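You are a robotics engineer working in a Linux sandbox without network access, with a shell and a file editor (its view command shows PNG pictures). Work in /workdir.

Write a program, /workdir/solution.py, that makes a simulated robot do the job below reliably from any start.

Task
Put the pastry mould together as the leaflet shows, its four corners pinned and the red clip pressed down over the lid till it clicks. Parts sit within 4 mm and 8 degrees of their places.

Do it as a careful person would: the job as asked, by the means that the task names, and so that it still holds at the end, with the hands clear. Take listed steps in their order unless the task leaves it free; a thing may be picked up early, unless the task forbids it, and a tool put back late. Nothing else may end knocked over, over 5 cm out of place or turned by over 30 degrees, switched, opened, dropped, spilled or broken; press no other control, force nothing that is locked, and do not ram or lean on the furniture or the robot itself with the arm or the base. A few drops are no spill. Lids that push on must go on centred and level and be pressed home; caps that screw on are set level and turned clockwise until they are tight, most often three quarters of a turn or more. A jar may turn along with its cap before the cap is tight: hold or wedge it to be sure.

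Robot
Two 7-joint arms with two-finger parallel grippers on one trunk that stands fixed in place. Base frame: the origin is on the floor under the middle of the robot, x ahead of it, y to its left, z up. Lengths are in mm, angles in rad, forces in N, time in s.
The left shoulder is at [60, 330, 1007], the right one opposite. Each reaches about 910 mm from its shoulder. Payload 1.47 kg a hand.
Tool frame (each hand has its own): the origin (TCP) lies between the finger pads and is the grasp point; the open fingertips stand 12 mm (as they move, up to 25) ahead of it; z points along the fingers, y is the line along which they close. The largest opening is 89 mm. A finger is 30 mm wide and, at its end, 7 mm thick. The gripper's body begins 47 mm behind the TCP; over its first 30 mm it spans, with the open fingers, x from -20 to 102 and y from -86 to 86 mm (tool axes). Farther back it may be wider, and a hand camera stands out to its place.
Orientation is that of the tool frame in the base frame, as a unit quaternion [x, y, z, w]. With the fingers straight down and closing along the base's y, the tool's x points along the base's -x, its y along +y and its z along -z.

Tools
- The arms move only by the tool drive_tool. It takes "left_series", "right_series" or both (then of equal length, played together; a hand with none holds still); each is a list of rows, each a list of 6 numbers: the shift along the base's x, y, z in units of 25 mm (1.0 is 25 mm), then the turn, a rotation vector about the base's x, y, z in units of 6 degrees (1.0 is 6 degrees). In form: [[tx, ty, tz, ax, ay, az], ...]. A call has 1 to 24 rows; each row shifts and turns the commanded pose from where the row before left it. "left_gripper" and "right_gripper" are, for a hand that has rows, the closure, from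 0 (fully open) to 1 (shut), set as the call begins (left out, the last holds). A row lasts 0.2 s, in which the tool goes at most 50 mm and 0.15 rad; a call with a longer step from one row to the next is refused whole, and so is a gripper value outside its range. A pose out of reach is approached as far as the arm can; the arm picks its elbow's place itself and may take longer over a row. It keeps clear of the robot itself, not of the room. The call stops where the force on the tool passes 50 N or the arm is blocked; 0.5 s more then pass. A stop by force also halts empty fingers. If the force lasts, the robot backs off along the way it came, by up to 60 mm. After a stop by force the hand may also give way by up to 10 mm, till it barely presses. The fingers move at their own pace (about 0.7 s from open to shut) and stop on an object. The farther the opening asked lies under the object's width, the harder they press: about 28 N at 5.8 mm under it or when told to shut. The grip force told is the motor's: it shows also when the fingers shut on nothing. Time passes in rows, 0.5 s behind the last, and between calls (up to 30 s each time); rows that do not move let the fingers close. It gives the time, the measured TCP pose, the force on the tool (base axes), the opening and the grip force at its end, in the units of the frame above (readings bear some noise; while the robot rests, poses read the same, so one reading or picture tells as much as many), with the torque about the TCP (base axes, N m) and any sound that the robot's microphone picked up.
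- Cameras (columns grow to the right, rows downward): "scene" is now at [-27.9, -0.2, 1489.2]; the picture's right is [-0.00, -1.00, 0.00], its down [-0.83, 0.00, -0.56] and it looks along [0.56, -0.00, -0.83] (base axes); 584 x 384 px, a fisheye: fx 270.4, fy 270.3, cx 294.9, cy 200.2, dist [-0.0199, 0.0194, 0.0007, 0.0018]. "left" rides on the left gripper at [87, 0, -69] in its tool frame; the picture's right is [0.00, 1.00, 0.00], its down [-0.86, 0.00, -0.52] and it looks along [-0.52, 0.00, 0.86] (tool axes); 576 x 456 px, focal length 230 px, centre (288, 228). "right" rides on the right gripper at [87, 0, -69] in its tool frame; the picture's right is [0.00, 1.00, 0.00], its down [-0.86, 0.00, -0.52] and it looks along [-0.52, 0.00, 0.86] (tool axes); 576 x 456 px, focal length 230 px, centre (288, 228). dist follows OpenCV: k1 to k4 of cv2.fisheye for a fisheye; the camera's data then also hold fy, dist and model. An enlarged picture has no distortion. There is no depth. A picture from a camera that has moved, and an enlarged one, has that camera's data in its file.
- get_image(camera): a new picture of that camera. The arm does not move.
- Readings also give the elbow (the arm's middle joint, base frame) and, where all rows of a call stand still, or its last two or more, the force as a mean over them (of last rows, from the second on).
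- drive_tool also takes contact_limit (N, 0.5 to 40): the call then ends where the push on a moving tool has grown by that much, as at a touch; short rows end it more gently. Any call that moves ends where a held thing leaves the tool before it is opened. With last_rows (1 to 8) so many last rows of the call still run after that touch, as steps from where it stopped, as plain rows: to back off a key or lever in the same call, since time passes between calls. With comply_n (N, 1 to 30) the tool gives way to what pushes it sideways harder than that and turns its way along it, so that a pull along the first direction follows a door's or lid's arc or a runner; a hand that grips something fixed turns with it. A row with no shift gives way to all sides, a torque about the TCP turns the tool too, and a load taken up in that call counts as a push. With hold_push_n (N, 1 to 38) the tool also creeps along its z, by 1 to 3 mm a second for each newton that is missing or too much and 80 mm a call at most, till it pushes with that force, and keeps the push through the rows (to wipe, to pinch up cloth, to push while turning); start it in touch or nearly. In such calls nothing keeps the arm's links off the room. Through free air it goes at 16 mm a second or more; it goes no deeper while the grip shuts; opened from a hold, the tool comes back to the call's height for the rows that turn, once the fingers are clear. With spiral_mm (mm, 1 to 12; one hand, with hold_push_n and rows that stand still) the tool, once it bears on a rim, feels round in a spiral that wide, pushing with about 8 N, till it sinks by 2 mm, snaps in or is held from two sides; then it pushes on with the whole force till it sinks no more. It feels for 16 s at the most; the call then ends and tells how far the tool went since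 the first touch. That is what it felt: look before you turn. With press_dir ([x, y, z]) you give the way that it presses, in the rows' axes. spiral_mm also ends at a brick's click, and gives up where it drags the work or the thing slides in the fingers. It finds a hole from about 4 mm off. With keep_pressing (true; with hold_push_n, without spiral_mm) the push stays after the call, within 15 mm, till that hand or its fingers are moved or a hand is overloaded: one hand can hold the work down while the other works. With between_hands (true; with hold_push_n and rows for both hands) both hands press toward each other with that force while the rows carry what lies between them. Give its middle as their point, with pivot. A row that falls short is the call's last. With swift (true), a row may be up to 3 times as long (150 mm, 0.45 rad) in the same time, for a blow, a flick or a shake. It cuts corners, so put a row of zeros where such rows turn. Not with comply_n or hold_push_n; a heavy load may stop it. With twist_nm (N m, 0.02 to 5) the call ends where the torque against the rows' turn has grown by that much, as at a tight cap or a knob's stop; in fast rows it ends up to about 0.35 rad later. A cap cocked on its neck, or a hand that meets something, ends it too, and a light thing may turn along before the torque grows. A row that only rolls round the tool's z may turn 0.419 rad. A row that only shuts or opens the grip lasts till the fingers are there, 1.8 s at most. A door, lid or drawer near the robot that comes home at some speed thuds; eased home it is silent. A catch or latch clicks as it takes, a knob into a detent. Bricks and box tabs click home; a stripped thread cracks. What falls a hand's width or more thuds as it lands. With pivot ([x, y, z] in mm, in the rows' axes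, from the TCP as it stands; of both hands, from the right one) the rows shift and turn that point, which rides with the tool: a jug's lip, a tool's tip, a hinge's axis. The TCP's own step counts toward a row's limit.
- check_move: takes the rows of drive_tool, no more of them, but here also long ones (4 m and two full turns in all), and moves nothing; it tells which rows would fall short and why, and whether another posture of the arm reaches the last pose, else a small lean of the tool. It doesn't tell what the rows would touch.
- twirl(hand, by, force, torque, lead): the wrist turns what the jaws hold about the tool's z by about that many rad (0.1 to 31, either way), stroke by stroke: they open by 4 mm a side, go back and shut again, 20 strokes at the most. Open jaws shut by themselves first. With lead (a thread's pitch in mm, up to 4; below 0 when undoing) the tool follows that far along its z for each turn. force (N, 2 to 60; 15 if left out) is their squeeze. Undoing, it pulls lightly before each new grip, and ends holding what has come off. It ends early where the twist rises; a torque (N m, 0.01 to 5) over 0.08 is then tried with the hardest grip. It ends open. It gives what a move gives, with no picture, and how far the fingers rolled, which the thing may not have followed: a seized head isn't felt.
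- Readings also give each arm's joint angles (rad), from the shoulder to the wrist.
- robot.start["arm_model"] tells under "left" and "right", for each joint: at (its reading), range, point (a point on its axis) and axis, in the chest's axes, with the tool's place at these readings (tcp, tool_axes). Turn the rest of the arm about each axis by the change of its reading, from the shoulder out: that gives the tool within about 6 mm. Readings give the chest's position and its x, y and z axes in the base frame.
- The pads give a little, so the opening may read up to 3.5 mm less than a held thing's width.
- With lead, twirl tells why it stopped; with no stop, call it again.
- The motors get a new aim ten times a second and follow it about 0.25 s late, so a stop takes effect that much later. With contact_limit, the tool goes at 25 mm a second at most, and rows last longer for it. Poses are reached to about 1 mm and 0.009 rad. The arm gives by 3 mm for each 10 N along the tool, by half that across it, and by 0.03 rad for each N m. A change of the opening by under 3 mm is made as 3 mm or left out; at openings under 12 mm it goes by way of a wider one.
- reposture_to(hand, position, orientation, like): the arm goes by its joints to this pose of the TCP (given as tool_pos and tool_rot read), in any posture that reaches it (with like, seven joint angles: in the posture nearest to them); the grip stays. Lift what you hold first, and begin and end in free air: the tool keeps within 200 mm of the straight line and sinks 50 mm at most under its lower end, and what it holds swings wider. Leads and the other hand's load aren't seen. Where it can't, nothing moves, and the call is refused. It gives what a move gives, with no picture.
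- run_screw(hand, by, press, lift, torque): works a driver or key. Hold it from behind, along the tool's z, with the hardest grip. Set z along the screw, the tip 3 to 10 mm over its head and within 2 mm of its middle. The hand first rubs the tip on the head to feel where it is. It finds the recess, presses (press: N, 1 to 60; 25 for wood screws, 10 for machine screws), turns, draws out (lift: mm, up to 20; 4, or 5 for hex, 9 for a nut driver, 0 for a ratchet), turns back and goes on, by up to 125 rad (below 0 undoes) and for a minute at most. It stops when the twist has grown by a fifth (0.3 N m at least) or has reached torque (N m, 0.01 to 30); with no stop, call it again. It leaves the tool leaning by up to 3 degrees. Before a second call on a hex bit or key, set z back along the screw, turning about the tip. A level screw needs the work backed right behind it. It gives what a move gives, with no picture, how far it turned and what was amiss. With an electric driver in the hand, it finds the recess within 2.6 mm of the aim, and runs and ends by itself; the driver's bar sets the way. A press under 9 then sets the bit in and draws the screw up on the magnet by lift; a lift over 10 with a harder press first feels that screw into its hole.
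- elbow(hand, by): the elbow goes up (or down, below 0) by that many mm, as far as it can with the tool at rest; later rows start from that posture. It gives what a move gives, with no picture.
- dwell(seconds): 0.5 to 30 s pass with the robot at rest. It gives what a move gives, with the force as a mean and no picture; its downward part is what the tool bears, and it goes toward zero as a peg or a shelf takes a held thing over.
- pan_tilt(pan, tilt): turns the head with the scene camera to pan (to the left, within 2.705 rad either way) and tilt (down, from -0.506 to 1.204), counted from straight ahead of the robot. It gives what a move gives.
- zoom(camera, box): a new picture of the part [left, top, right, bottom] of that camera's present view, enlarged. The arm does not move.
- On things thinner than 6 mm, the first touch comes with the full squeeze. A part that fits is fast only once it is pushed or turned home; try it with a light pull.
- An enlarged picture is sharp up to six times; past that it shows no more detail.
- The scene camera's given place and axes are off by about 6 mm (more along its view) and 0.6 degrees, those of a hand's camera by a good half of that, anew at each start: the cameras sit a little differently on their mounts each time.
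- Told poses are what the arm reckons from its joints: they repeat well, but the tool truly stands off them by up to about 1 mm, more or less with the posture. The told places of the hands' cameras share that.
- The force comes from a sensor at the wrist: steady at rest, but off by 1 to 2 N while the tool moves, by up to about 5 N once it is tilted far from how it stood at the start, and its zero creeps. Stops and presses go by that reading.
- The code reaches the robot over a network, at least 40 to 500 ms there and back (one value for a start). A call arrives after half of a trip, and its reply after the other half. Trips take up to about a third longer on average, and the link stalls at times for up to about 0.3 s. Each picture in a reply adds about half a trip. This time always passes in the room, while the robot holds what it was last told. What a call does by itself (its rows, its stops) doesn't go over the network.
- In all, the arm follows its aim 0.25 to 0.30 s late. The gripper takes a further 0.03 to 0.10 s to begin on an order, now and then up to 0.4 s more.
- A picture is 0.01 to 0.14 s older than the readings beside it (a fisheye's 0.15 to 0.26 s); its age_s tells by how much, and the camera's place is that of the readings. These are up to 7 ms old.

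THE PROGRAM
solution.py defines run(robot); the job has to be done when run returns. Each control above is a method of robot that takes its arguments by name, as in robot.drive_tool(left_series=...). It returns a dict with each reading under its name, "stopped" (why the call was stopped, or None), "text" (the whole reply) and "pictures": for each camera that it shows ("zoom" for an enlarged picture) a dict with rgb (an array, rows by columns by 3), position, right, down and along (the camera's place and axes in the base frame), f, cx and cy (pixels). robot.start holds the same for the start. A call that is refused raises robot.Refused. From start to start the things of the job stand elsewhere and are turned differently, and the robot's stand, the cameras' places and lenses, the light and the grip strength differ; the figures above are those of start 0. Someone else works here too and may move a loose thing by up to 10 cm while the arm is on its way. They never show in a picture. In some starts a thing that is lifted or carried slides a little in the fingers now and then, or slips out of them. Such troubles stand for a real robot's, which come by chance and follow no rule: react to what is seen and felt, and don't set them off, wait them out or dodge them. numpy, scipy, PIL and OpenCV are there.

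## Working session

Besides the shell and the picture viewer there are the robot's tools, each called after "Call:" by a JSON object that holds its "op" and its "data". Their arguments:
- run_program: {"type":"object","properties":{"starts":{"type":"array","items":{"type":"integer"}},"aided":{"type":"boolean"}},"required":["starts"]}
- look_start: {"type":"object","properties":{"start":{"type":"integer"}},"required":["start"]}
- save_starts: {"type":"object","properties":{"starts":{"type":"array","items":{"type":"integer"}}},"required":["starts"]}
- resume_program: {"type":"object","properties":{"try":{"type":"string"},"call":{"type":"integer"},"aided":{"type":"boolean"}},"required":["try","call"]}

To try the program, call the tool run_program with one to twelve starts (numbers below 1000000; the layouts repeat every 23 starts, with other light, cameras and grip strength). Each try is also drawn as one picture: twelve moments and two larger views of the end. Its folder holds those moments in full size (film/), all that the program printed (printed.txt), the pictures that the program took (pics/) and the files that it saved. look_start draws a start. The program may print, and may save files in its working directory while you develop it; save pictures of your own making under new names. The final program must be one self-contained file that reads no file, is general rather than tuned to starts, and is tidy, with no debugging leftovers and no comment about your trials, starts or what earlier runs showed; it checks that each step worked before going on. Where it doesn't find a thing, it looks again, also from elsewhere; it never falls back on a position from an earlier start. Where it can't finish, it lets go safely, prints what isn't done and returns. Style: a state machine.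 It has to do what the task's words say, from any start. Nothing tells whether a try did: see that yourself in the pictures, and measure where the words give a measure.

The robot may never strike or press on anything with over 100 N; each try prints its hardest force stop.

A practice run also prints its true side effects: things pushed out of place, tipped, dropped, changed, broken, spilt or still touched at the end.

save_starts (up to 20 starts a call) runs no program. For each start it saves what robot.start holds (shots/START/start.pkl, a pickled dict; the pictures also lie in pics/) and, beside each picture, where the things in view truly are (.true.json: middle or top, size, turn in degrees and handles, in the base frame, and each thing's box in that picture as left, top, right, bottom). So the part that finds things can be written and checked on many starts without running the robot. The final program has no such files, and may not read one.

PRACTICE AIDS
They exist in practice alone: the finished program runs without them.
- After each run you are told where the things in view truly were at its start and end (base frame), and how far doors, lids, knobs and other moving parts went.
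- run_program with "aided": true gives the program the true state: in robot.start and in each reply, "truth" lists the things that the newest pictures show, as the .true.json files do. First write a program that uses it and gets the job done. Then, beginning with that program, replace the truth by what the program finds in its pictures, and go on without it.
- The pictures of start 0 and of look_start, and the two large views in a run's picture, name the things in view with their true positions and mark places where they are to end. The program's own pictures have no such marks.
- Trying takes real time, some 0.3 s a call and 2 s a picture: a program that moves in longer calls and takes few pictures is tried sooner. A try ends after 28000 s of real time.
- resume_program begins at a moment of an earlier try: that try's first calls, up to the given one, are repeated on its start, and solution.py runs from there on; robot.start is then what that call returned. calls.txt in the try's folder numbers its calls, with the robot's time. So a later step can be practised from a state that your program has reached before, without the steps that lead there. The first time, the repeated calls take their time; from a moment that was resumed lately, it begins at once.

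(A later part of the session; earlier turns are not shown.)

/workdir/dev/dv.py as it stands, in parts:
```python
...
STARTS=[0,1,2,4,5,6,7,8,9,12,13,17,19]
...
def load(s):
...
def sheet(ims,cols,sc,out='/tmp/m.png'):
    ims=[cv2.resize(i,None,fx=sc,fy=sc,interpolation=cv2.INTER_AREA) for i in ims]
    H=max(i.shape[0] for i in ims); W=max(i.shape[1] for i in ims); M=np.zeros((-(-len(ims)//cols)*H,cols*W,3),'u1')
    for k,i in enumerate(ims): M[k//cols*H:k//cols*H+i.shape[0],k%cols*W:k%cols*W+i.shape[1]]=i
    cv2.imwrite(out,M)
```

```bash
cd /workdir; cat dev/src/00_base.py dev/src/10_kin.py dev/src/20_shapes.py
```

```text
"""Put the pastry mould together as its leaflet shows.

Lengths are in mm, angles in rad unless a name says degrees, and poses are 4x4 matrices
in the robot's base frame.
"""
import itertools
import math

import cv2
import numpy as np
from scipy import ndimage
from scipy.spatial.transform import Rotation

# ---------------------------------------------------------------- poses

X, Y, Z = np.eye(3)
DEG = math.pi / 180


def pose(p=(0, 0, 0), rot=None):
    T = np.eye(4)
    T[:3, 3] = p
    if rot is not None:
        T[:3, :3] = rot
    return T


def spin(vector):
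    return Rotation.from_rotvec(vector).as_matrix()


def turn(axis, degrees):
    return pose(rot=spin(np.asarray(axis, float) * degrees * DEG))


def rotvec(rot):
    return Rotation.from_matrix(rot).as_rotvec()


def inv(T):
    return pose(-T[:3, :3].T @ T[:3, 3], T[:3, :3].T)


def apply(T, points):
    return np.asarray(points, float) @ T[:3, :3].T + T[:3, 3]


def shifted(T, by):
    return pose(by) @ T


def unit(v):
    return v / (np.linalg.norm(v, axis=-1, keepdims=True) + 1e-12)


def yaw_of(T):
    return math.atan2(T[1, 0], T[0, 0]) / DEG


def tilt_of(T):
    return math.acos(np.clip(T[2, 2], -1, 1)) / DEG


def frame(p, y, z):
    """The pose at p with the given z axis, its y axis as near to y as can be."""
    z = unit(np.asarray(z, float))
    x = unit(np.cross(y, z))
    return pose(p, np.column_stack([x, np.cross(z, x), z]))


def apart(A, B):
    """Distance in mm and angle in degrees between two poses."""
    return (float(np.linalg.norm(A[:3, 3] - B[:3, 3])),
            float(np.linalg.norm(rotvec(A[:3, :3].T @ B[:3, :3]))) / DEG)


def downward(p, yaw, lean=0.0):
    """A tool pose with the fingers down and the camera looking toward yaw (degrees)."""
    return pose(p) @ turn(Z, yaw) @ turn(Y, 180 - lean)


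# ---------------------------------------------------------------- arm kinematics

class Chain:
    """One arm's kinematics, for many postures at once."""

    def __init__(self, model, chest):
        self.rest = np.array(model["at"])
        self.low, self.high = np.array(model["range"]).T
        self.points = apply(chest, model["point"])
        self.axes = unit(np.array(model["axis"]) @ chest[:3, :3].T)
        tool = Rotation.from_matrix(np.array(model["tool_axes"]).T).as_matrix()
        self.tool = chest @ pose(model["tcp"], tool)
        self.shoulder = self.points[0]
        self.cross = [np.cross(np.eye(3), axis) for axis in self.axes]

    def forward(self, q):
        """Tool poses, and each joint's place and axis."""
        rot, shift = np.tile(np.eye(3), (len(q), 1, 1)), np.zeros((len(q), 3))
        points, axes = [], []
        for j, K in enumerate(self.cross):
            points.append(rot @ self.points[j] + shift)
            axes.append(rot @ self.axes[j])
            a = (q[:, j] - self.rest[j])[:, None, None]
            rot = rot @ (np.eye(3) + np.sin(a) * K + (1 - np.cos(a)) * (K @ K))
            shift = points[-1] - rot @ self.points[j]
        T = np.tile(np.eye(4), (len(q), 1, 1))
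        T[:, :3, :3], T[:, :3, 3] = rot, shift
        return T @ self.tool, np.stack(points, 1), np.stack(axes, 1)

    def solve(self, goals, q, steps, ease=0.0):
        """Least-motion steps toward the goals; ease draws the elbow up on the way."""
        q = np.array(q, float)
        for step in range(steps + 1):
            T, points, axes = self.forward(q)
            error = np.hstack([(goals[:, :3, 3] - T[:, :3, 3]) / 300,
                               rotvec(goals[:, :3, :3] @ T[:, :3, :3].transpose(0, 2, 1))])
            if step == steps:
                return q, np.linalg.norm(error, axis=1) * 300
            J = np.concatenate([np.cross(axes, T[:, None, :3, 3] - points) / 300, axes], 2)
            Jt = J.transpose(0, 2, 1)
            wish = np.zeros_like(q)
            if step < steps - 5:
                wish[:, 2] = -ease * q[:, 2]
            rest = error[..., None] - Jt @ wish[..., None]
            dq = wish + (J @ np.linalg.solve(Jt @ J + 4e-4 * np.eye(6), rest))[..., 0]
            q += dq / np.maximum(1, np.abs(dq).max(1, keepdims=True) / 0.35)
            q[:, :6] = np.clip(q[:, :6], self.low[:6], self.high[:6])

    def postures(self, goals):
        """Elbow-up joint angles for the goals, and how much room each leaves (rad; < 0: none)."""
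        goals = np.asarray(goals)
        way = goals[:, :3, 3] - 200 * goals[:, :3, 2] - self.shoulder
        q = np.tile([0, 0.2, 0, 1.6, 0, 1.4, 0], (len(goals), 1))
        q[:, 0] = np.arctan2(way[:, 1], way[:, 0]) * np.sign(self.axes[0, 2])
        T, _, axes = self.forward(q)
        off = Rotation.from_matrix(goals[:, :3, :3] @ T[:, :3, :3].transpose(0, 2, 1)).as_quat()
        q[:, 6] = 2 * np.arctan2((off[:, :3] * axes[:, 6]).sum(1), off[:, 3])
        q, miss = self.solve(goals, q, 30, ease=0.6)
        q[:, 6] = (q[:, 6] + math.pi) % (2 * math.pi) - math.pi
        return q, np.where(miss < 0.7, self.room(q), -1.0)

    def room(self, q):
        """The least distance (rad) to a joint's stop or to the stretched arm."""
        stops = np.minimum(q - self.low, self.high - q).min(1)
        return np.minimum(stops, q[:, 3] - 0.45)


# ---------------------------------------------------------------- shapes

class Solid:
    """A box, or a cone about its z axis. trust says how well its edges show in pictures."""

    def __init__(self, T, half, colour, trust, radii=None, bores=()):
        self.T, self.half = T, np.array(half, float)
        self.colour, self.trust, self.radii, self.bores = colour, trust, radii, bores

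    def edges(self, step):
        """Rows of point, tangent and the normals of the two faces that meet there."""
        rows = []
        if self.radii is None:
            for a, s, t in itertools.product(range(3), (-1, 1), (-1, 1)):
                along, one, two = np.eye(3)[a], s * np.eye(3)[a - 1], t * np.eye(3)[a - 2]
                for u in spread(self.half[a], step * max(1, self.half[a] / 25) ** 0.6):
                    rows.append([u * along + (one + two) * self.half, along, one, two])
        else:
            rims = [(-1, self.radii[0], 1), (1, self.radii[1], 1)]
            for end, radius, outer in rims + [(end, radius, 0) for end, radius in self.bores]:
                for a in np.linspace(0, 2 * math.pi, max(12, int(7 * radius / step)), False):
                    out = np.array([math.cos(a), math.sin(a), 0])
                    rows.append([out * radius + end * self.half * Z, np.cross(Z, out), end * Z,
                                 out if outer else end * Z])
        rows = np.array(rows) @ self.T[:3, :3].T
        rows[:, 0] += self.T[:3, 3]
        return rows

    def flanks(self, eye, step):
        """Rows of point and tangent on a cone's two outlines, as seen from the eye."""
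        eye = apply(inv(self.T), eye)
        slope = (self.radii[1] - self.radii[0]) / (2 * self.half[2])
        ratio = (np.mean(self.radii) + slope * eye[2]) / (math.hypot(eye[0], eye[1]) + 1e-9)
        if abs(ratio) >= 1:
            return np.zeros((0, 2, 3))
        z = spread(self.half[2], step)[:, None]
        rows = []
        for side in (-1, 1):
            a = math.atan2(eye[1], eye[0]) + side * math.acos(ratio)
            out = np.array([math.cos(a), math.sin(a), 0])
            points = out * (np.mean(self.radii) + slope * z) + z * Z
            rows.append(np.stack([points, np.broadcast_to(unit(Z + slope * out), points.shape)], 1))
        rows = np.concatenate(rows) @ self.T[:3, :3].T
        rows[:, 0] += self.T[:3, 3]
        return rows

    def skin(self, step):
        """Points all over the surface."""
        lines = [np.linspace(-h, h, int(2 * h / step) + 2) for h in self.half]
        if self.radii is None:
            grid = np.stack(np.meshgrid(*lines), -1).reshape(-1, 3)
            return apply(self.T, grid[(np.abs(grid) > self.half - 1e-6).any(1)])
        a = np.linspace(0, 2 * math.pi, max(8, int(6.3 * max(self.radii) / step)), False)
        radii = np.linspace(*self.radii, len(lines[2]))
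        return apply(self.T, [[r * math.cos(b), r * math.sin(b), z]
                              for z, r in zip(lines[2], radii) for b in a])


def spread(half, step):
    n = max(1, round(2 * half / step))
    return (np.arange(n) + 0.5) / n * 2 * half - half


def box(x, y, z, colour=None, trust=1.0, T=np.eye(4)):
    spans = np.array([(-s, s) if np.isscalar(s) else s for s in (x, y, z)], float)
    return Solid(T @ pose(spans.mean(1)), np.abs(spans[:, 1] - spans[:, 0]) / 2, colour, trust)


def cone(x, y, z, radii, colour=None, trust=1.0, bores=()):
    return Solid(pose((x, y, np.mean(z))), (min(radii), min(radii), (z[1] - z[0]) / 2),
                 colour, trust, radii, bores)


class Bulk:
    """Solids in one frame, for tests of sight and of clearance."""

    def __init__(self, placed):
        frames = [inv(T @ solid.T) for shape, T in placed for solid in shape.solids]
        solids = [solid for shape, _ in placed for solid in shape.solids]
        self.into = np.array(frames).reshape(-1, 4, 4)
        self.half = np.array([solid.half for solid in solids]).reshape(-1, 1, 3)
        self.round = np.array([solid.radii is not None for solid in solids], bool)[:, None]

    def local(self, points):
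        return points @ self.into[:, :3, :3].transpose(0, 2, 1) + self.into[:, None, :3, 3]

    def hides(self, points, eye, margin=-0.2):
        p = self.local(points)
        way = self.local(eye[None]) - p + 1e-9
        half = self.half + margin
        one, two = (-half - p) / way, (half - p) / way
        enter, leave = np.minimum(one, two).max(2), np.maximum(one, two).min(2)
        a, b = (way[..., :2] ** 2).sum(2), (way[..., :2] * p[..., :2]).sum(2)
        root = np.sqrt(np.maximum(b * b - a * ((p[..., :2] ** 2).sum(2) - half[..., 0] ** 2), 0))
        enter = np.where(self.round, np.maximum(enter, (-b - root) / a), enter)
        leave = np.where(self.round, np.minimum(leave, (-b + root) / a), leave)
        return (np.minimum(leave, 0.85) > np.maximum(enter, 0)).any(0)

    def distance(self, points):
        """Each point's distance from the nearest solid, below zero inside one."""
        p = self.local(points)
        out = np.abs(p) - self.half
        radial = np.hypot(p[..., 0], p[..., 1]) - self.half[..., 0]
        out[..., 0] = np.where(self.round, radial, out[..., 0])
        out[..., 1] = np.where(self.round, -1e3, out[..., 1])
        return (np.linalg.norm(np.maximum(out, 0), axis=2) + np.minimum(out.max(2), 0)).min(0)


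class Shape:
    """A rigid part. symmetry is the turn about z (degrees) that leaves it the same; 0: any."""

    def __init__(self, name, solids, symmetry=360, step=2.5, marks=()):
        self.name, self.solids, self.symmetry, self.step = name, solids, symmetry, step
        self.bulk = Bulk([(self, np.eye(4))])
        self.drawn = [solid for solid in solids + list(marks) if solid.trust > 0]
        rows = [solid.edges(step) for solid in self.drawn]
        self.rims = np.concatenate(rows)
        self.trust = np.repeat([solid.trust for solid in self.drawn], [len(r) for r in rows])
        self.skin = np.concatenate([solid.skin(2 * step) for solid in solids])
        low, high = self.skin.min(0), self.skin.max(0)
        self.centre, self.radius = (low + high) / 2, np.linalg.norm(high - low) / 2

    def outline(self, eye):
        """Points, tangents and weights of the edges that show from the eye."""
        facing = np.einsum("nij,nj->ni", self.rims[:, 2:], unit(eye - self.rims[:, 0])) > 0.03
        weight = [self.trust * np.array([0, 1, 0.5])[facing.sum(1)]]
        rows = [self.rims[:, :2]]
        for solid in self.drawn:
            if solid.radii is not None and solid.half[2] > 2:
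                rows.append(solid.flanks(eye, self.step))
                weight.append(np.full(len(rows[-1]), solid.trust))
        rows, weight = np.concatenate(rows), np.concatenate(weight)
        rows, weight = rows[weight > 0], weight[weight > 0]
        seen = ~self.bulk.hides(rows[:, 0], eye)
        return rows[seen, 0], rows[seen, 1], weight[seen]


def wall_shape(name, half, foot, knuckle):
    """x runs along the wall and y toward its ribbed side, which faces out of the mould."""
    solids = [box(half, 1.5, (2.5, 70), "steel"), box(foot, 7, (0, 3), "steel", 0.7)]
    for side in (-1, 1):
        centre = (side * (half + 8.5), 6.5)
        solids.append(cone(*centre, knuckle, (5.75, 5.75), "steel", bores=((1, 3.3), (-1, 3.3))))
        web = pose((*centre, 0)) @ turn(Z, 90 - side * 63)
        solids.append(box((-14, -4), 1.5, (knuckle[0] + 1, knuckle[1] - 1), None, 0, web))
    return Shape(name, solids)


def mirrored(x, y, z, colour, trust):
    return [box(np.multiply(x, s), np.multiply(y, t), z, colour, trust)
            for s in (-1, 1) for t in (-1, 1)]


FLOOR, WALL_HEIGHT, BOARD_HEIGHT = 7, 70, 12
LONG = wall_shape("long wall", 88, 80, (14.5, 31.5))
SHORT = wall_shape("short wall", 33, 24, (48.7, 66))
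SOLE = Shape("sole", [box(118, 64, (0, FLOOR), "black"), box(81.5, 26.5, (FLOOR, 12), "black", 0.3)]
             + [box((s * 98.5, s * 101.5), 24, (FLOOR, 11), None, 0.15) for s in (-1, 1)]
             + mirrored((20, 80), (43.5, 46.5), (FLOOR, 11), None, 0.15)
             + mirrored((9.2, 13.2), (47, 56.5), (FLOOR, 12), None, 0.15), 180, 3)
LID = Shape("lid", [box(89, 37, (6.3, 9), "steel"), box(86.3, 30.7, (0, 6.3), None, 0.3),
                    box(31.7, 5.4, (9, 23), "black")], 180,
            marks=[cone(s * 60, 0, (8.9, 9), (8.2, 8.2), trust=0.7) for s in (-1, 1)])
CLIP = Shape("clip", [box(8, 52.5, (87.5, 90.5), "red"), box(7, 13.8, (90.5, 106.5), "black")]
             + [box(8, (s * 49.5, s * 52.5), (0, 87.5), "red") for s in (-1, 1)], 180)
PIN = Shape("pin", [cone(0, 0, (56, 80), (6, 6), "gold"), cone(0, 0, (3, 56), (2, 2)),
                    cone(0, 0, (0, 3), (1, 2), trust=0.3)], 0, 1.5)
CHIMNEY = Shape("chimney", [cone(0, 0, (14, 36), (12, 13.5), "white", bores=((1, 10.4),)),
                            cone(0, 0, (2.5, 14), (7.3, 7.3), "white", 0.7),
                            cone(0, 0, (0, 2.5), (5.5, 7.3), None, 0.5, ((-1, 4),))], 0, 1.5)
WALL_BOARD = Shape("wall board", [box(130, 135, (0, BOARD_HEIGHT), "green")], 180, 4)
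LID_BOARD = Shape("lid board", [box(130, 135, (0, BOARD_HEIGHT), "green")]
                  + [cone(x, 5, (12, 44), (9, 9), trust=0.5) for x in (-98, -53, -8, 37)]
                  + [cone(x, -70, (12, 19), (12, 12), None, 0.5, ((1, 8.3),)) for x in (-95, -35)]
                  + [box(3, 7, (12, 25), None, 0.3, pose((85 + x, -55 + y, 0)))
                     for x in (-12, 12) for y in (-51, 51)], step=4)

FULL_GAP = 88.8
HAND_SHAPES = {}


def tip_ahead(gap):
    """How far the fingertips stand ahead of the TCP at this opening."""
    return float(np.interp(gap, (0, 10, 27, 40, 53, 62, 71, 80, 89),
                           (24.5, 25.1, 25.3, 24.5, 22.8, 21, 18.8, 15.9, 12.3)))


def hand_shape(gap):
    """The gripper in its tool frame; the first two solids are the pads."""
    gap = round(gap * 2) / 2
    if gap not in HAND_SHAPES:
        tip, side = tip_ahead(gap), gap / 2
        pads, rest = [], []
        for s in (-1, 1):
            pads.append(box(15, (s * side, s * (side + 6.5)), (tip - 37, tip), "black"))
            rest += [box(9, (s * side, s * (side + 14)), (tip - 48, tip - 8), None, 0),
                     box(15, (s * min(side, 25), s * (side + 22)), (-60, tip - 37), None, 0),
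                     box(9, (s * side, s * (56 + gap / 3)), (-80, tip - 54), None, 0)]
        rest += [box(24, 52, (-80, -47), None, 0), box(40, 56, (-150, -80), None, 0),
                 box((70, 104), 15, (-88, -54), None, 0), box((30, 90), 7, (-130, -75), None, 0),
                 box((-58, -30), 18, (-120, -74), None, 0), cone(0, 0, (-290, -150), (52, 52), None, 0)]
        HAND_SHAPES[gap] = Shape("hand", pads + rest, step=3)
    return HAND_SHAPES[gap]


class Thing:
    """A shape at a pose."""

    def __init__(self, shape, T):
        self.shape, self.T = shape, T

    @property
    def centre(self):
        return apply(self.T, self.shape.centre)

    @property
    def skin(self):
        return apply(self.T, self.shape.skin)


def bulk_of(things):
    return Bulk([(thing.shape, thing.T) for thing in things])
```

```bash
cd /workdir; cat dev/src/30_fit.py dev/exp_lib.py dev/dv.py
```

```text
# ---------------------------------------------------------------- pictures and fitting

def step_pose(d):
    return pose(d[:3], spin(d[3:]))


class Mount:
    """How a camera truly sits, against where it is said to sit."""

    def __init__(self, spread_mm, spread_degrees):
        self.error = np.zeros(6)
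        self.spread = np.repeat([spread_mm, spread_degrees * DEG], 3)


class View:
    """A picture without distortion, with the hands as they stood when it was taken."""

    def __init__(self, picture, mount, hands):
        self.rgb, self.mount, self.hands = picture["rgb"], mount, hands
        self.f, self.middle = picture["f"], np.array([picture["cx"], picture["cy"]])
        axes = np.column_stack([picture["right"], picture["down"], picture["along"]])
        self.told = pose(picture["position"], Rotation.from_matrix(axes).as_matrix())
        self.error = np.zeros(6)
        self.cover = bulk_of(hands)
        light = np.log(self.rgb.astype(np.float32) + 25)
        light = cv2.GaussianBlur(light, (0, 0), 0.9)
        self.slopes = [cv2.Sobel(light, cv2.CV_32F, *d, scale=1 / 8) for d in ((1, 0), (0, 1))]

    @property
    def T(self):
        return self.told @ step_pose(self.mount.error + self.error)

    def project(self, points):
        q = apply(inv(self.T), points)
        return self.middle + self.f * q[..., :2] / np.maximum(q[..., 2:], 1), q

    def inside(self, pixels, border=3):
        return ((pixels > border) & (pixels < np.array(self.rgb.shape[1::-1]) - 1 - border)).all(-1)

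    def sample(self, image, pixels):
        return cv2.remap(image, pixels.astype(np.float32), None, cv2.INTER_LINEAR,
                         borderMode=cv2.BORDER_REPLICATE)

    def visible(self, thing, others=None):
        """The thing's edge points in its own frame, less those that are out of sight."""
        eye = self.T[:3, 3]
        points, tangents, weight = thing.shape.outline(apply(inv(thing.T), eye))
        world = apply(thing.T, points)
        keep = np.flatnonzero(self.inside(self.project(world)[0]))
        if len(keep) and thing.shape.name != "hand":
            keep = keep[~self.cover.hides(world[keep], eye, 0.8)]
        if len(keep) and others is not None:
            keep = keep[~others.hides(world[keep], eye)]
        return points[keep], tangents[keep], weight[keep]

    def match(self, T, edges, reach):
        """Look across each edge point, as far as reach (mm), for the picture's own edge."""
        points, tangents, weight = edges
        world = apply(T, points)
        pixels, q = self.project(world)
        along = self.project(world + 0.1 * tangents @ T[:3, :3].T)[0] - pixels
        scale = self.f / np.maximum(q[:, 2], 20)
        weight = weight * np.minimum(1, np.linalg.norm(along, axis=1) * 10 / scale)
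        along = unit(along)
        normal = along[:, ::-1] * (-1, 1)
        span = max(2.0, reach * np.median(scale))
        stride = max(0.5, span / 24)
        offsets = np.arange(-math.ceil(span / stride), math.ceil(span / stride) + 1) * stride
        probes = pixels[:, None] + offsets[:, None] * normal[:, None]
        gx, gy = (self.sample(slope, probes) for slope in self.slopes)
        across = np.linalg.norm(gx * normal[:, :1, None] + gy * normal[:, 1:, None], axis=2)
        beside = np.linalg.norm(gx * along[:, :1, None] + gy * along[:, 1:, None], axis=2)
        edge = across[:, 1:-1]
        peak = (edge >= across[:, :-2]) & (edge > across[:, 2:]) & (edge > 1.7 * beside[:, 1:-1])
        firm = peak * edge ** 2 / (edge ** 2 + 0.035 ** 2)
        best = (firm * edge ** 0.3 * np.exp(-1.5 * (offsets[1:-1] / span) ** 2)).argmax(1)
        rows = np.arange(len(best))
        before, at, after = (across[rows, best + k] for k in range(3))
        shift = 0.5 * (before - after) / np.minimum(before - 2 * at + after, -1e-6)
        offset = offsets[best + 1] + stride * np.clip(shift, -0.5, 0.5)
        slope = np.column_stack([normal, -(normal * q[:, :2]).sum(1) / q[:, 2]]) * scale[:, None]
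        return dict(offset=offset, firm=firm[rows, best], weight=weight, span=span, scale=scale,
                    slope=slope, q=q, world=world)


LOOSE = np.repeat([20.0, 20 * DEG], 3)
WOBBLE = np.repeat([0.3, 0.05 * DEG], 3)


def fit(views, things, reaches, spreads=None, others=(), calibrate=False, wobble=False):
    """Move the things till their edges lie on those of the pictures.

    spreads gives for each thing how far it may be off (base axes, about its centre; a 6x6
    root of the covariance, six deviations, or None for a thing that stays). With calibrate
    the cameras' mounts are fitted too, with wobble each picture's own small error.
    """
    spreads = [LOOSE] * len(things) if spreads is None else spreads
    free = [(thing, s) for thing, s in zip(things, spreads) if s is not None]
    free += [(mount, mount.spread) for mount in {view.mount for view in views} if calibrate]
    free += [(view, WOBBLE) for view in views if wobble]
    slot = {id(item): slice(6 * k, 6 * k + 6) for k, (item, _) in enumerate(free)}
    prior, moved = np.zeros((6 * len(free),) * 2), np.zeros(6 * len(free))
    for item, s in free:
        root = np.linalg.inv(np.diag(s) if np.ndim(s) == 1 else s)
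        prior[slot[id(item)], slot[id(item)]] = root.T @ root
        moved[slot[id(item)]] = getattr(item, "error", 0)
    pairs = []
    for count, reach in enumerate(reaches):
        if count % 3 == 0:
            pairs = []
            for thing in things:
                rest = [t for t in (*things, *others) if t is not thing and t.shape.name != "hand"]
                cover = bulk_of(rest) if rest and thing.shape.name != "hand" else None
                pairs += [(thing, view, view.visible(thing, cover)) for view in views
                          if thing.shape.name != "hand" or view.hands[0] is thing]
            pairs = [pair for pair in pairs if len(pair[2][0]) > 5]
        if not pairs:
            return
        blocks = []
        for thing, view, edges in pairs:
            m = view.match(thing.T, edges, reach)
            J = np.zeros((len(m["q"]), len(moved)))
            push = m["slope"] @ view.T[:3, :3].T
            if id(thing) in slot:
                J[:, slot[id(thing)]] = np.hstack([push, np.cross(m["world"] - thing.centre, push)])
            for item in (view, view.mount):
                if id(item) in slot:
                    J[:, slot[id(item)]] = -np.hstack([m["slope"], np.cross(m["q"], m["slope"])])
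            noise = np.hypot(0.7, 0.3 * m["scale"]) * 2.5
            blocks.append((J, m["offset"], m["weight"] * m["firm"] / noise ** 2,
                           np.full(len(J), max(0.8, m["span"] / 3))))
        J, offset, weight, width = (np.concatenate(column) for column in zip(*blocks))
        d = np.zeros(len(moved))
        for widen in (2.5, 1.5, 1, 1):
            w = weight / (1 + ((offset - J @ d) / (width * widen)) ** 2) ** 2
            d = np.linalg.solve((J.T * w) @ J + prior, (J.T * w) @ offset - prior @ moved)
        moved += d
        for item, _ in free:
            part = d[slot[id(item)]]
            if isinstance(item, Thing):
                item.T = pose(item.centre) @ step_pose(part) @ pose(-item.centre) @ item.T
            else:
                item.error = item.error + part


def agreement(views, thing, others=(), slack=0.8):
    """The share of the thing's visible edges that the pictures show, and how much is visible."""
    rest = [t for t in others if t is not thing]
    cover = bulk_of(rest) if rest else None
    found = total = 0.0
    for view in views:
        edges = view.visible(thing, cover)
        if len(edges[0]) > 5:
            m = view.match(thing.T, edges, 2 * slack)
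            near = np.exp(-0.5 * (m["offset"] / np.maximum(0.8, slack * m["scale"])) ** 2)
            found += (m["weight"] * m["firm"] * near).sum()
            total += m["weight"].sum()
    return found / (total + 5), total


np.set_printoptions(precision=2,suppress=True,linewidth=170)
class XA:
    def __init__(s,robot,h,last):
        s.r=robot; s.h=h; s.last=last
        st=robot.start
        s.c=Chain(st['arm_model'][h],pose(st['chest position'],np.array(st['chest axes']).T))
    def up(s,r): s.last.update(r); return r
    @property
    def T(s): return pose(s.last[s.h+'_tool_pos'],Rotation.from_quat(s.last[s.h+'_tool_rot']).as_matrix())
    @property
    def q(s): return np.array(s.last[s.h+'_joint angles'])
    def show(s,tag,G=None):
        r=s.last;h=s.h
        e='' if G is None else 'err %s %s'%(s.T[:3,3]-G[:3,3],rotvec(s.T[:3,:3]@G[:3,:3].T)/DEG)
        print(tag,r['clock'],r[h+'_tool_pos'],e,'F',r[h+'_ft_force'],'M',r[h+'_moment'],'gap',r[h+'_finger_gap'],r[h+'_gripper_force'],(r['stopped'] or '')[:60])
    def go(s,G):
        q,room=s.c.postures([G])
        if room[0]<0: print('NO IK',G[:3,3])
        try: r=s.up(s.r.reposture_to(hand=s.h,position=list(G[:3,3]),orientation=list(Rotation.from_matrix(G[:3,:3]).as_quat()),like=list(q[0])))
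        except s.r.Refused as e: print('refused',e); return
        if np.abs(s.q-q[0]).max()>0.1: print('dq',s.q-q[0])
        return r
    def line(s,G,step=30,gap=None,still=0,**kw):
        T=s.T; d=G[:3,3]-T[:3,3]; w=rotvec(G[:3,:3]@T[:3,:3].T)
        n=max(1,math.ceil(max(np.linalg.norm(d)/step,np.linalg.norm(w)/0.12)))
        rows=[list(d/n/25)+list(w/DEG/n/6)]*n+[[0]*6]*still
        for k in range(0,len(rows),24):
            a={s.h+'_series':rows[k:k+24]}
            if gap is not None: a[s.h+'_gripper']=float(np.clip(1-gap/88.8,0,1))
            r=s.up(s.r.drive_tool(**a,**kw))
            if r['stopped']: break
        return r
    def grip(s,gap): return s.up(s.r.drive_tool(**{s.h+'_series':[[0]*6]*3,s.h+'_gripper':float(np.clip(1-gap/88.8,0,1))}))
    def zoom_at(s,pt,half):
        T=s.T; c=apply(T,[87,0,-69]); M=T[:3,:3]@np.array([[0,1,0],[-0.855,0,-0.5186],[-0.5186,0,0.855]]).T
        q=M.T@(np.array(pt,float)-c)
        u=288+230.5*q[0]/q[2]; v=228+230.5*q[1]/q[2]
        w=min(max(48,230.5*half/q[2]),288); hh=w*228/288
        u=min(max(u,w),576-w); v=min(max(v,hh),456-hh)
        return s.r.zoom(camera=s.h,box=[u-w,v-hh,u+w,v+hh])
def scene_zoom(robot,pt,half):
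    p=robot.start['pictures']['scene']
    q=np.array([p['right'],p['down'],p['along']])@(np.array(pt,float)-p['position'])
    r=np.hypot(q[0],q[1]); th=np.arctan2(r,q[2]); k=p['dist']
    td=th*(1+k[0]*th**2+k[1]*th**4+k[2]*th**6+k[3]*th**8)
    u=p['cx']+p['f']*td*q[0]/r; v=p['cy']+p['fy']*td*q[1]/r; w=p['f']*half/np.linalg.norm(q)
    return robot.zoom(camera='scene',box=[u-w,v-w,u+w,v+w])
import sys,time,pickle,importlib.util,glob
src=''.join(open(p).read() for p in sorted(glob.glob('/workdir/dev/src/*.py')))
open('/tmp/sol_dev.py','w').write(src); sys.path.insert(0,'/tmp')
from sol_dev import *
np.set_printoptions(precision=2,suppress=True,linewidth=170)
STARTS=[0,1,2,4,5,6,7,8,9,12,13,17,19]
SH={'mould sole':SOLE,'long mould wall':LONG,'short mould wall':SHORT,'corner pin':PIN,'mould lid':LID,'pastry chimney':CHIMNEY,'lid clip':CLIP,'mould wall board':WALL_BOARD,'mould lid board':LID_BOARD}
def load(s):
    data,truth=pickle.load(open(f'/workdir/data/{s}.pkl','rb'))
    mounts={'scene':Mount(5,0.5),'left':Mount(2.5,0.3),'right':Mount(2.5,0.3)}
    views=[]
    for p in data:
        p['rgb']=cv2.imdecode(p['rgb'],1)
        if p['tag']=='wide': continue
        v=View(p,mounts[p['cam']],[Thing(hand_shape(p['gap']),p['tool'])] if 'tool' in p else [])
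        v.tag=p['tag']; v.cam=p['cam']; v.of=p.get('of'); views.append(v)
    return views,truth,mounts
def from_truth(t):
    sh=SH[t['name']]; T=pose(t['centre'])@turn(Z,t['yaw'])@pose(-sh.centre)
    return Thing(sh,T)
def overlay(view,things,gamma=1,others=True):
    im=(255*(view.rgb[...,::-1]/255.)**gamma).astype('u1').copy()
    for th in things:
        rest=[t for t in things if t is not th and t.shape.name!='hand']
        pts,_,w=view.visible(th,bulk_of(rest) if rest and others and th.shape.name!='hand' else None)
        for u,v in view.project(apply(th.T,pts))[0]: cv2.circle(im,(int(u*8),int(v*8)),7,(255,0,255),-1,cv2.LINE_AA,3)
    return im
def sheet(ims,cols,sc,out='/tmp/m.png'):
    ims=[cv2.resize(i,None,fx=sc,fy=sc,interpolation=cv2.INTER_AREA) for i in ims]
    H=max(i.shape[0] for i in ims); W=max(i.shape[1] for i in ims); M=np.zeros((-(-len(ims)//cols)*H,cols*W,3),'u1')
    for k,i in enumerate(ims): M[k//cols*H:k//cols*H+i.shape[0],k%cols*W:k%cols*W+i.shape[1]]=i
    cv2.imwrite(out,M)
```

```bash
cd /workdir; cat solution.py | tail -80; ls runs/008_start5/pics | head -50; ls start0 start0/pics
```

```text
    def go(s,G):
        q,room=s.c.postures([G])
        if room[0]<0: print('NO IK',G[:3,3])
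        try: r=s.up(s.r.reposture_to(hand=s.h,position=list(G[:3,3]),orientation=list(Rotation.from_matrix(G[:3,:3]).as_quat()),like=list(q[0])))
        except s.r.Refused as e: print('refused',e); return
        if np.abs(s.q-q[0]).max()>0.1: print('dq',s.q-q[0])
        return r
    def line(s,G,step=30,gap=None,still=0,**kw):
        T=s.T; d=G[:3,3]-T[:3,3]; w=rotvec(G[:3,:3]@T[:3,:3].T)
        n=max(1,math.ceil(max(np.linalg.norm(d)/step,np.linalg.norm(w)/0.12)))
        rows=[list(d/n/25)+list(w/DEG/n/6)]*n+[[0]*6]*still
        for k in range(0,len(rows),24):
            a={s.h+'_series':rows[k:k+24]}
            if gap is not None: a[s.h+'_gripper']=float(np.clip(1-gap/88.8,0,1))
            r=s.up(s.r.drive_tool(**a,**kw))
            if r['stopped']: break
        return r
    def grip(s,gap): return s.up(s.r.drive_tool(**{s.h+'_series':[[0]*6]*3,s.h+'_gripper':float(np.clip(1-gap/88.8,0,1))}))
    def zoom_at(s,pt,half):
        T=s.T; c=apply(T,[87,0,-69]); M=T[:3,:3]@np.array([[0,1,0],[-0.855,0,-0.5186],[-0.5186,0,0.855]]).T
        q=M.T@(np.array(pt,float)-c)
        u=288+230.5*q[0]/q[2]; v=228+230.5*q[1]/q[2]
        w=min(max(48,230.5*half/q[2]),288); hh=w*228/288
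        u=min(max(u,w),576-w); v=min(max(v,hh),456-hh)
        return s.r.zoom(camera=s.h,box=[u-w,v-hh,u+w,v+hh])
def scene_zoom(robot,pt,half):
    p=robot.start['pictures']['scene']
    q=np.array([p['right'],p['down'],p['along']])@(np.array(pt,float)-p['position'])
    r=np.hypot(q[0],q[1]); th=np.arctan2(r,q[2]); k=p['dist']
    td=th*(1+k[0]*th**2+k[1]*th**4+k[2]*th**6+k[3]*th**8)
    u=p['cx']+p['f']*td*q[0]/r; v=p['cy']+p['fy']*td*q[1]/r; w=p['f']*half/np.linalg.norm(q)
    return robot.zoom(camera='scene',box=[u-w,v-w,u+w,v+w])


import pickle
def run(robot):
    last=dict(robot.start); L=XA(robot,'left',last); R=XA(robot,'right',last)
    data=[]; truth={}
    def keep(tag,r,h=None):
        for t in r['truth']: truth[(t['name'],tuple(t['centre']))]=t
        p=dict(list(r['pictures'].values())[0]); p['tag']=tag; p['cam']=h.h if h else 'scene'
        if h: p['tool']=h.T; p['gap']=last[h.h+'_finger_gap']
        p['rgb']=cv2.imencode('.png',p['rgb'])[1]
        data.append(p)
    L.go(downward([250,640,1050],200)); R.go(downward([250,-640,1050],160))
    robot.pan_tilt(pan=0,tilt=0.9)
    r=robot.get_image(camera='scene'); keep('wide',r); robot.start['pictures']['scene']=r['pictures']['scene']
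    for y in (430,80,-270): keep('scene',scene_zoom(robot,[620,y,760],250))
    def eye(h,cam,yaw,lean):
        G=downward([0,0,0],yaw,lean); return shifted(G,np.array(cam)-apply(G,[87,0,-69]))
    for h,ys in ((L,(560,380,200)),(R,(-50,-300))):
        for y in ys:
            for x,lean in ((520,-12),(680,-22)):
                h.go(eye(h,[x,y,1160],180,lean)); keep('survey',robot.zoom(camera=h.h,box=[113,0,463,277]),h)
        if h is L: L.go(downward([250,640,1050],200))
    R.go(downward([250,-640,1050],160))
    things=list(truth.values())
    def close(h,t,half,views):
        c=np.array(t['centre']); s=h.c.shoulder; az=math.atan2(c[1]-s[1],c[0]-s[0])/DEG
        for rel,elev in views:
            for k in range(8):
                d=apply(turn(Z,az+rel),[math.cos(elev*DEG),0,-math.sin(elev*DEG)])
                cam=c-d*250-apply(turn(Z,az),[25*k,0,0])
                dd=unit(c-cam)
                G=frame([0,0,0],apply(turn(Z,az+rel),Y),dd)@turn(Y,31-18)
                G=shifted(G,cam-apply(G,[87,0,-69]))
                if h.c.postures([G])[1][0]>0.1:
                    h.go(G); keep('close '+t['name'],h.zoom_at(c,half),h); data[-1]['of']=t['centre']; break
    for t in things:
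        if 'mould wall' in t['name'] and 'board' not in t['name']: close(L,t,130 if 'long' in t['name'] else 75,((100,65),(-100,65)))
        if 'sole' in t['name']:
            close(L,t,150,((90,65),(180,75),(-90,65)))
            keep('fingers',robot.zoom(camera='left',box=[168,200,408,390]),L)
    L.go(downward([250,640,1050],200))
    for t in things:
        if 'chimney' in t['name']: close(R,t,50,((100,65),(-100,65)))
        if t['name'] in ('mould lid',): close(R,t,120,((100,65),(-100,65)))
        if t['name'] in ('mould lid board',): close(R,t,150,((100,55),(-100,55)))
    keep('fingers',robot.zoom(camera='right',box=[168,200,408,390]),R)
    pickle.dump((data,list(truth.values())),open('data.pkl','wb'))
000_left.json
000_left.png
000_right.json
000_right.png
000_scene.json
000_scene.png
005_scene.json
005_scene.png
006_zoom.json
006_zoom.png
007_zoom.json
007_zoom.png
008_zoom.json
008_zoom.png
010_zoom.json
010_zoom.png
013_zoom.json
013_zoom.png
015_zoom.json
015_zoom.png
017_zoom.json
017_zoom.png
020_zoom.json
020_zoom.png
022_zoom.json
022_zoom.png
026_zoom.json
026_zoom.png
028_zoom.json
028_zoom.png
030_zoom.json
030_zoom.png
033_zoom.json
033_zoom.png
037_zoom.json
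037_zoom.png
039_zoom.json
039_zoom.png
042_zoom.json
042_zoom.png
043_zoom.json
043_zoom.png
045_zoom.json
045_zoom.png
048_zoom.json
048_zoom.png
050_zoom.json
050_zoom.png
053_zoom.json
053_zoom.png
start0:
pics

start0/pics:
000_left.json
000_left.png
000_right.json
000_right.png
000_scene.json
000_scene.png
```

View /workdir/start0/pics/000_scene.png

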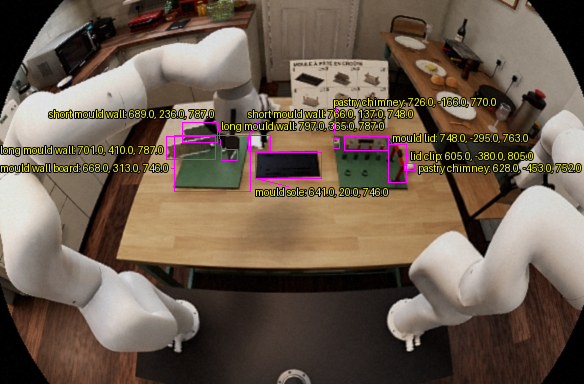

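```bash
cd /workdir; cat > /tmp/a.py <<'E'
exec(open('/workdir/dev/dv.py').read())
views,truth,mounts=load(8)
for t in truth: print({k:v for k,v in t.items() if k not in('box','handles')})
ims=[v.rgb[...,::-1] for v in views if v.tag in('scene',)]+[v.rgb[::-1,::-1,::-1] for v in views if v.tag=='survey'][:6]
sheet(ims,3,0.9)
E
python3 /tmp/a.py | cut -c1-220
```

```text
{'name': 'mould sole', 'centre': [638.0, 9.0, 746.0], 'size': [236.0, 128.0, 12.0], 'yaw': -87.0, 'tilt': 0, 'foot_top_z': [740.0, 752.0]}
{'name': 'long mould wall', 'centre': [835.0, 276.0, 748.0], 'size': [205.0, 19.0, 70.0], 'yaw': 78.0, 'tilt': 92, 'foot_top_z': [737.0, 759.0]}
{'name': 'short mould wall', 'centre': [553.0, 472.0, 748.0], 'size': [95.0, 19.0, 70.0], 'yaw': 21.0, 'tilt': 84, 'foot_top_z': [735.0, 762.0]}
{'name': 'long mould wall', 'centre': [555.0, 322.0, 787.0], 'size': [205.0, 19.0, 70.0], 'yaw': -173.0, 'tilt': 0, 'foot_top_z': [752.0, 822.0]}
{'name': 'short mould wall', 'centre': [555.0, 258.0, 787.0], 'size': [95.0, 19.0, 70.0], 'yaw': -11.0, 'tilt': 0, 'foot_top_z': [752.0, 822.0]}
{'name': 'corner pin', 'centre': [665.0, -196.0, 792.0], 'size': [12.0, 12.0, 80.0], 'yaw': -90.0, 'tilt': 2, 'foot_top_z': [752.0, 832.0]}
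{'name': 'corner pin', 'centre': [665.0, -241.0, 792.0], 'size': [12.0, 12.0, 80.0], 'yaw': -90.0, 'tilt': 2, 'foot_top_z': [752.0, 832.0]}
{'name': 'corner pin', 'centre': [665.0, -286.0, 792.0], 'size': [12.0, 12.0, 80.0], 'yaw': -90.0, 'tilt': 2, 'foot_top_z': [752.0, 832.0]}
{'name': 'corner pin', 'centre': [665.0, -331.0, 792.0], 'size': [12.0, 12.0, 80.0], 'yaw': -90.0, 'tilt': 2, 'foot_top_z': [752.0, 832.0]}
{'name': 'mould lid', 'centre': [746.0, -325.0, 763.0], 'size': [178.0, 74.0, 23.0], 'yaw': 101.0, 'tilt': 0, 'foot_top_z': [752.0, 775.0]}
{'name': 'pastry chimney', 'centre': [721.0, -155.0, 758.0], 'size': [27.0, 27.0, 36.0], 'yaw': 116.0, 'tilt': 0, 'foot_top_z': [740.0, 776.0]}
{'name': 'pastry chimney', 'centre': [651.0, -157.0, 758.0], 'size': [27.0, 27.0, 36.0], 'yaw': -73.0, 'tilt': 0, 'foot_top_z': [740.0, 776.0]}
{'name': 'lid clip', 'centre': [605.0, -380.0, 805.0], 'size': [16.0, 105.0, 107.0], 'yaw': -90.0, 'tilt': 0, 'foot_top_z': [752.0, 858.0]}
{'name': 'mould wall board', 'centre': [644.0, 279.0, 746.0], 'size': [260.0, 270.0, 12.0], 'yaw': -91.0, 'tilt': 0, 'foot_top_z': [740.0, 752.0]}
{'name': 'striped t-shirt', 'centre': [947.0, 156.0, 772.0], 'corners': [[1018.0, 56.0, 744.0], [1048.0, 105.0, 744.0], [900.0, 273.0, 748.0], [848.0, 200.0, 741.0]], 'top_z': 851.0, 'own_corners': [[1026.0, 160.0, 741.0
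{'name': 'mould lid board', 'centre': [660.0, -295.0, 762.0], 'size': [260.0, 270.0, 44.0], 'yaw': -90.0, 'tilt': 0, 'foot_top_z': [740.0, 784.0]}
{'name': 'mould leaflet', 'centre': [950.0, -212.0, 873.0], 'size': [420.0, 193.0, 265.0], 'yaw': -84.0, 'tilt': 0, 'foot_top_z': [740.0, 1005.0]}
```

View /tmp/m.png

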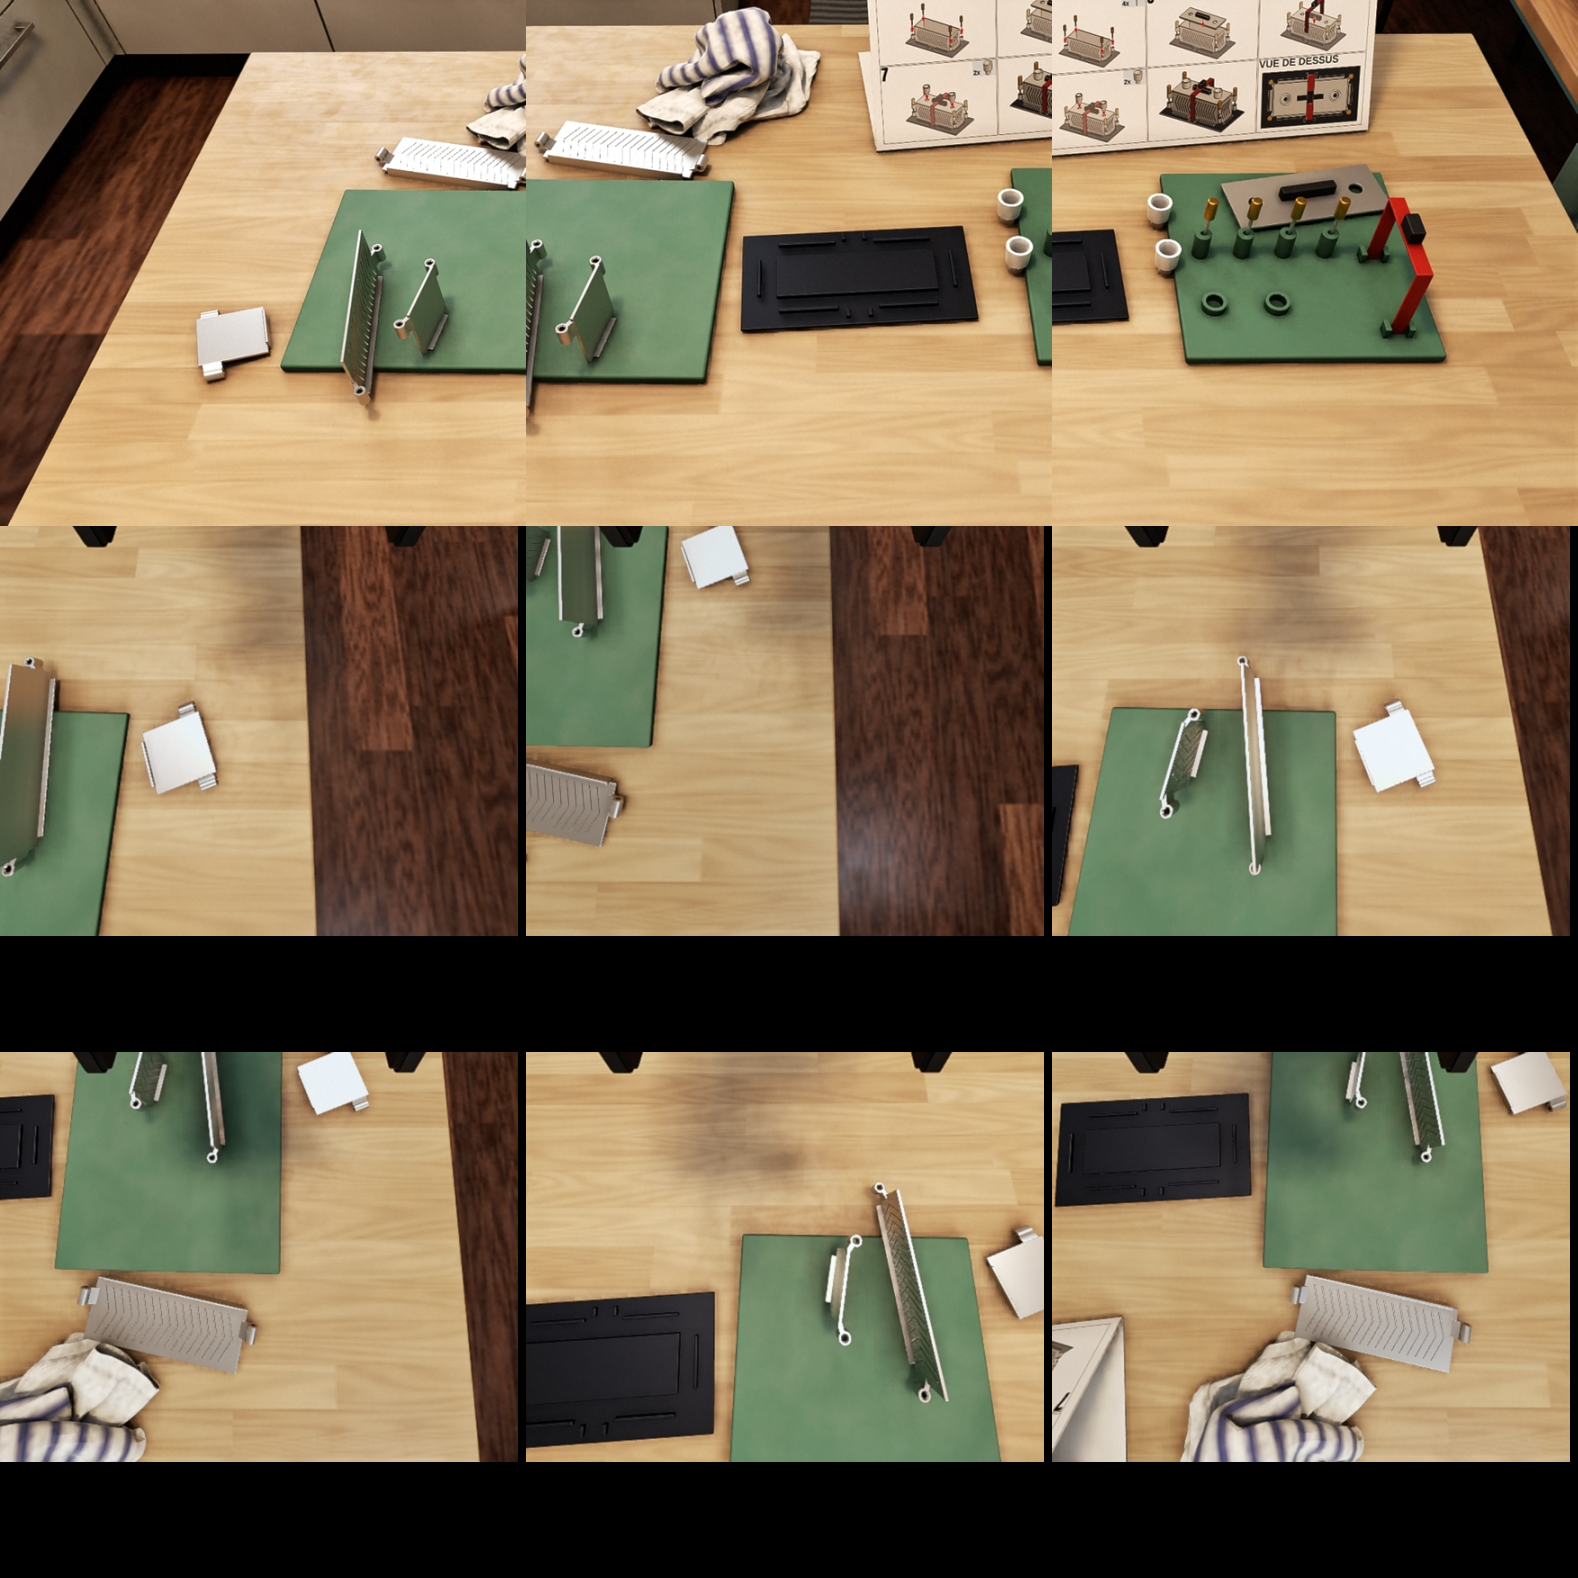

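```bash
cd /workdir; cat > /tmp/a.py <<'E'
exec(open('/workdir/dev/dv.py').read())
ims=[]
for s in STARTS[:12]:
    views,truth,mounts=load(s)
    sc=[v for v in views if v.tag=='scene']
    ims.append(np.hstack([sc[0].rgb[:480,150:,::-1],sc[2].rgb[:480,:500,::-1]]))
sheet(ims,3,0.55)
E
python3 /tmp/a.py | cut -c1-220
```

```text
(no output)
```

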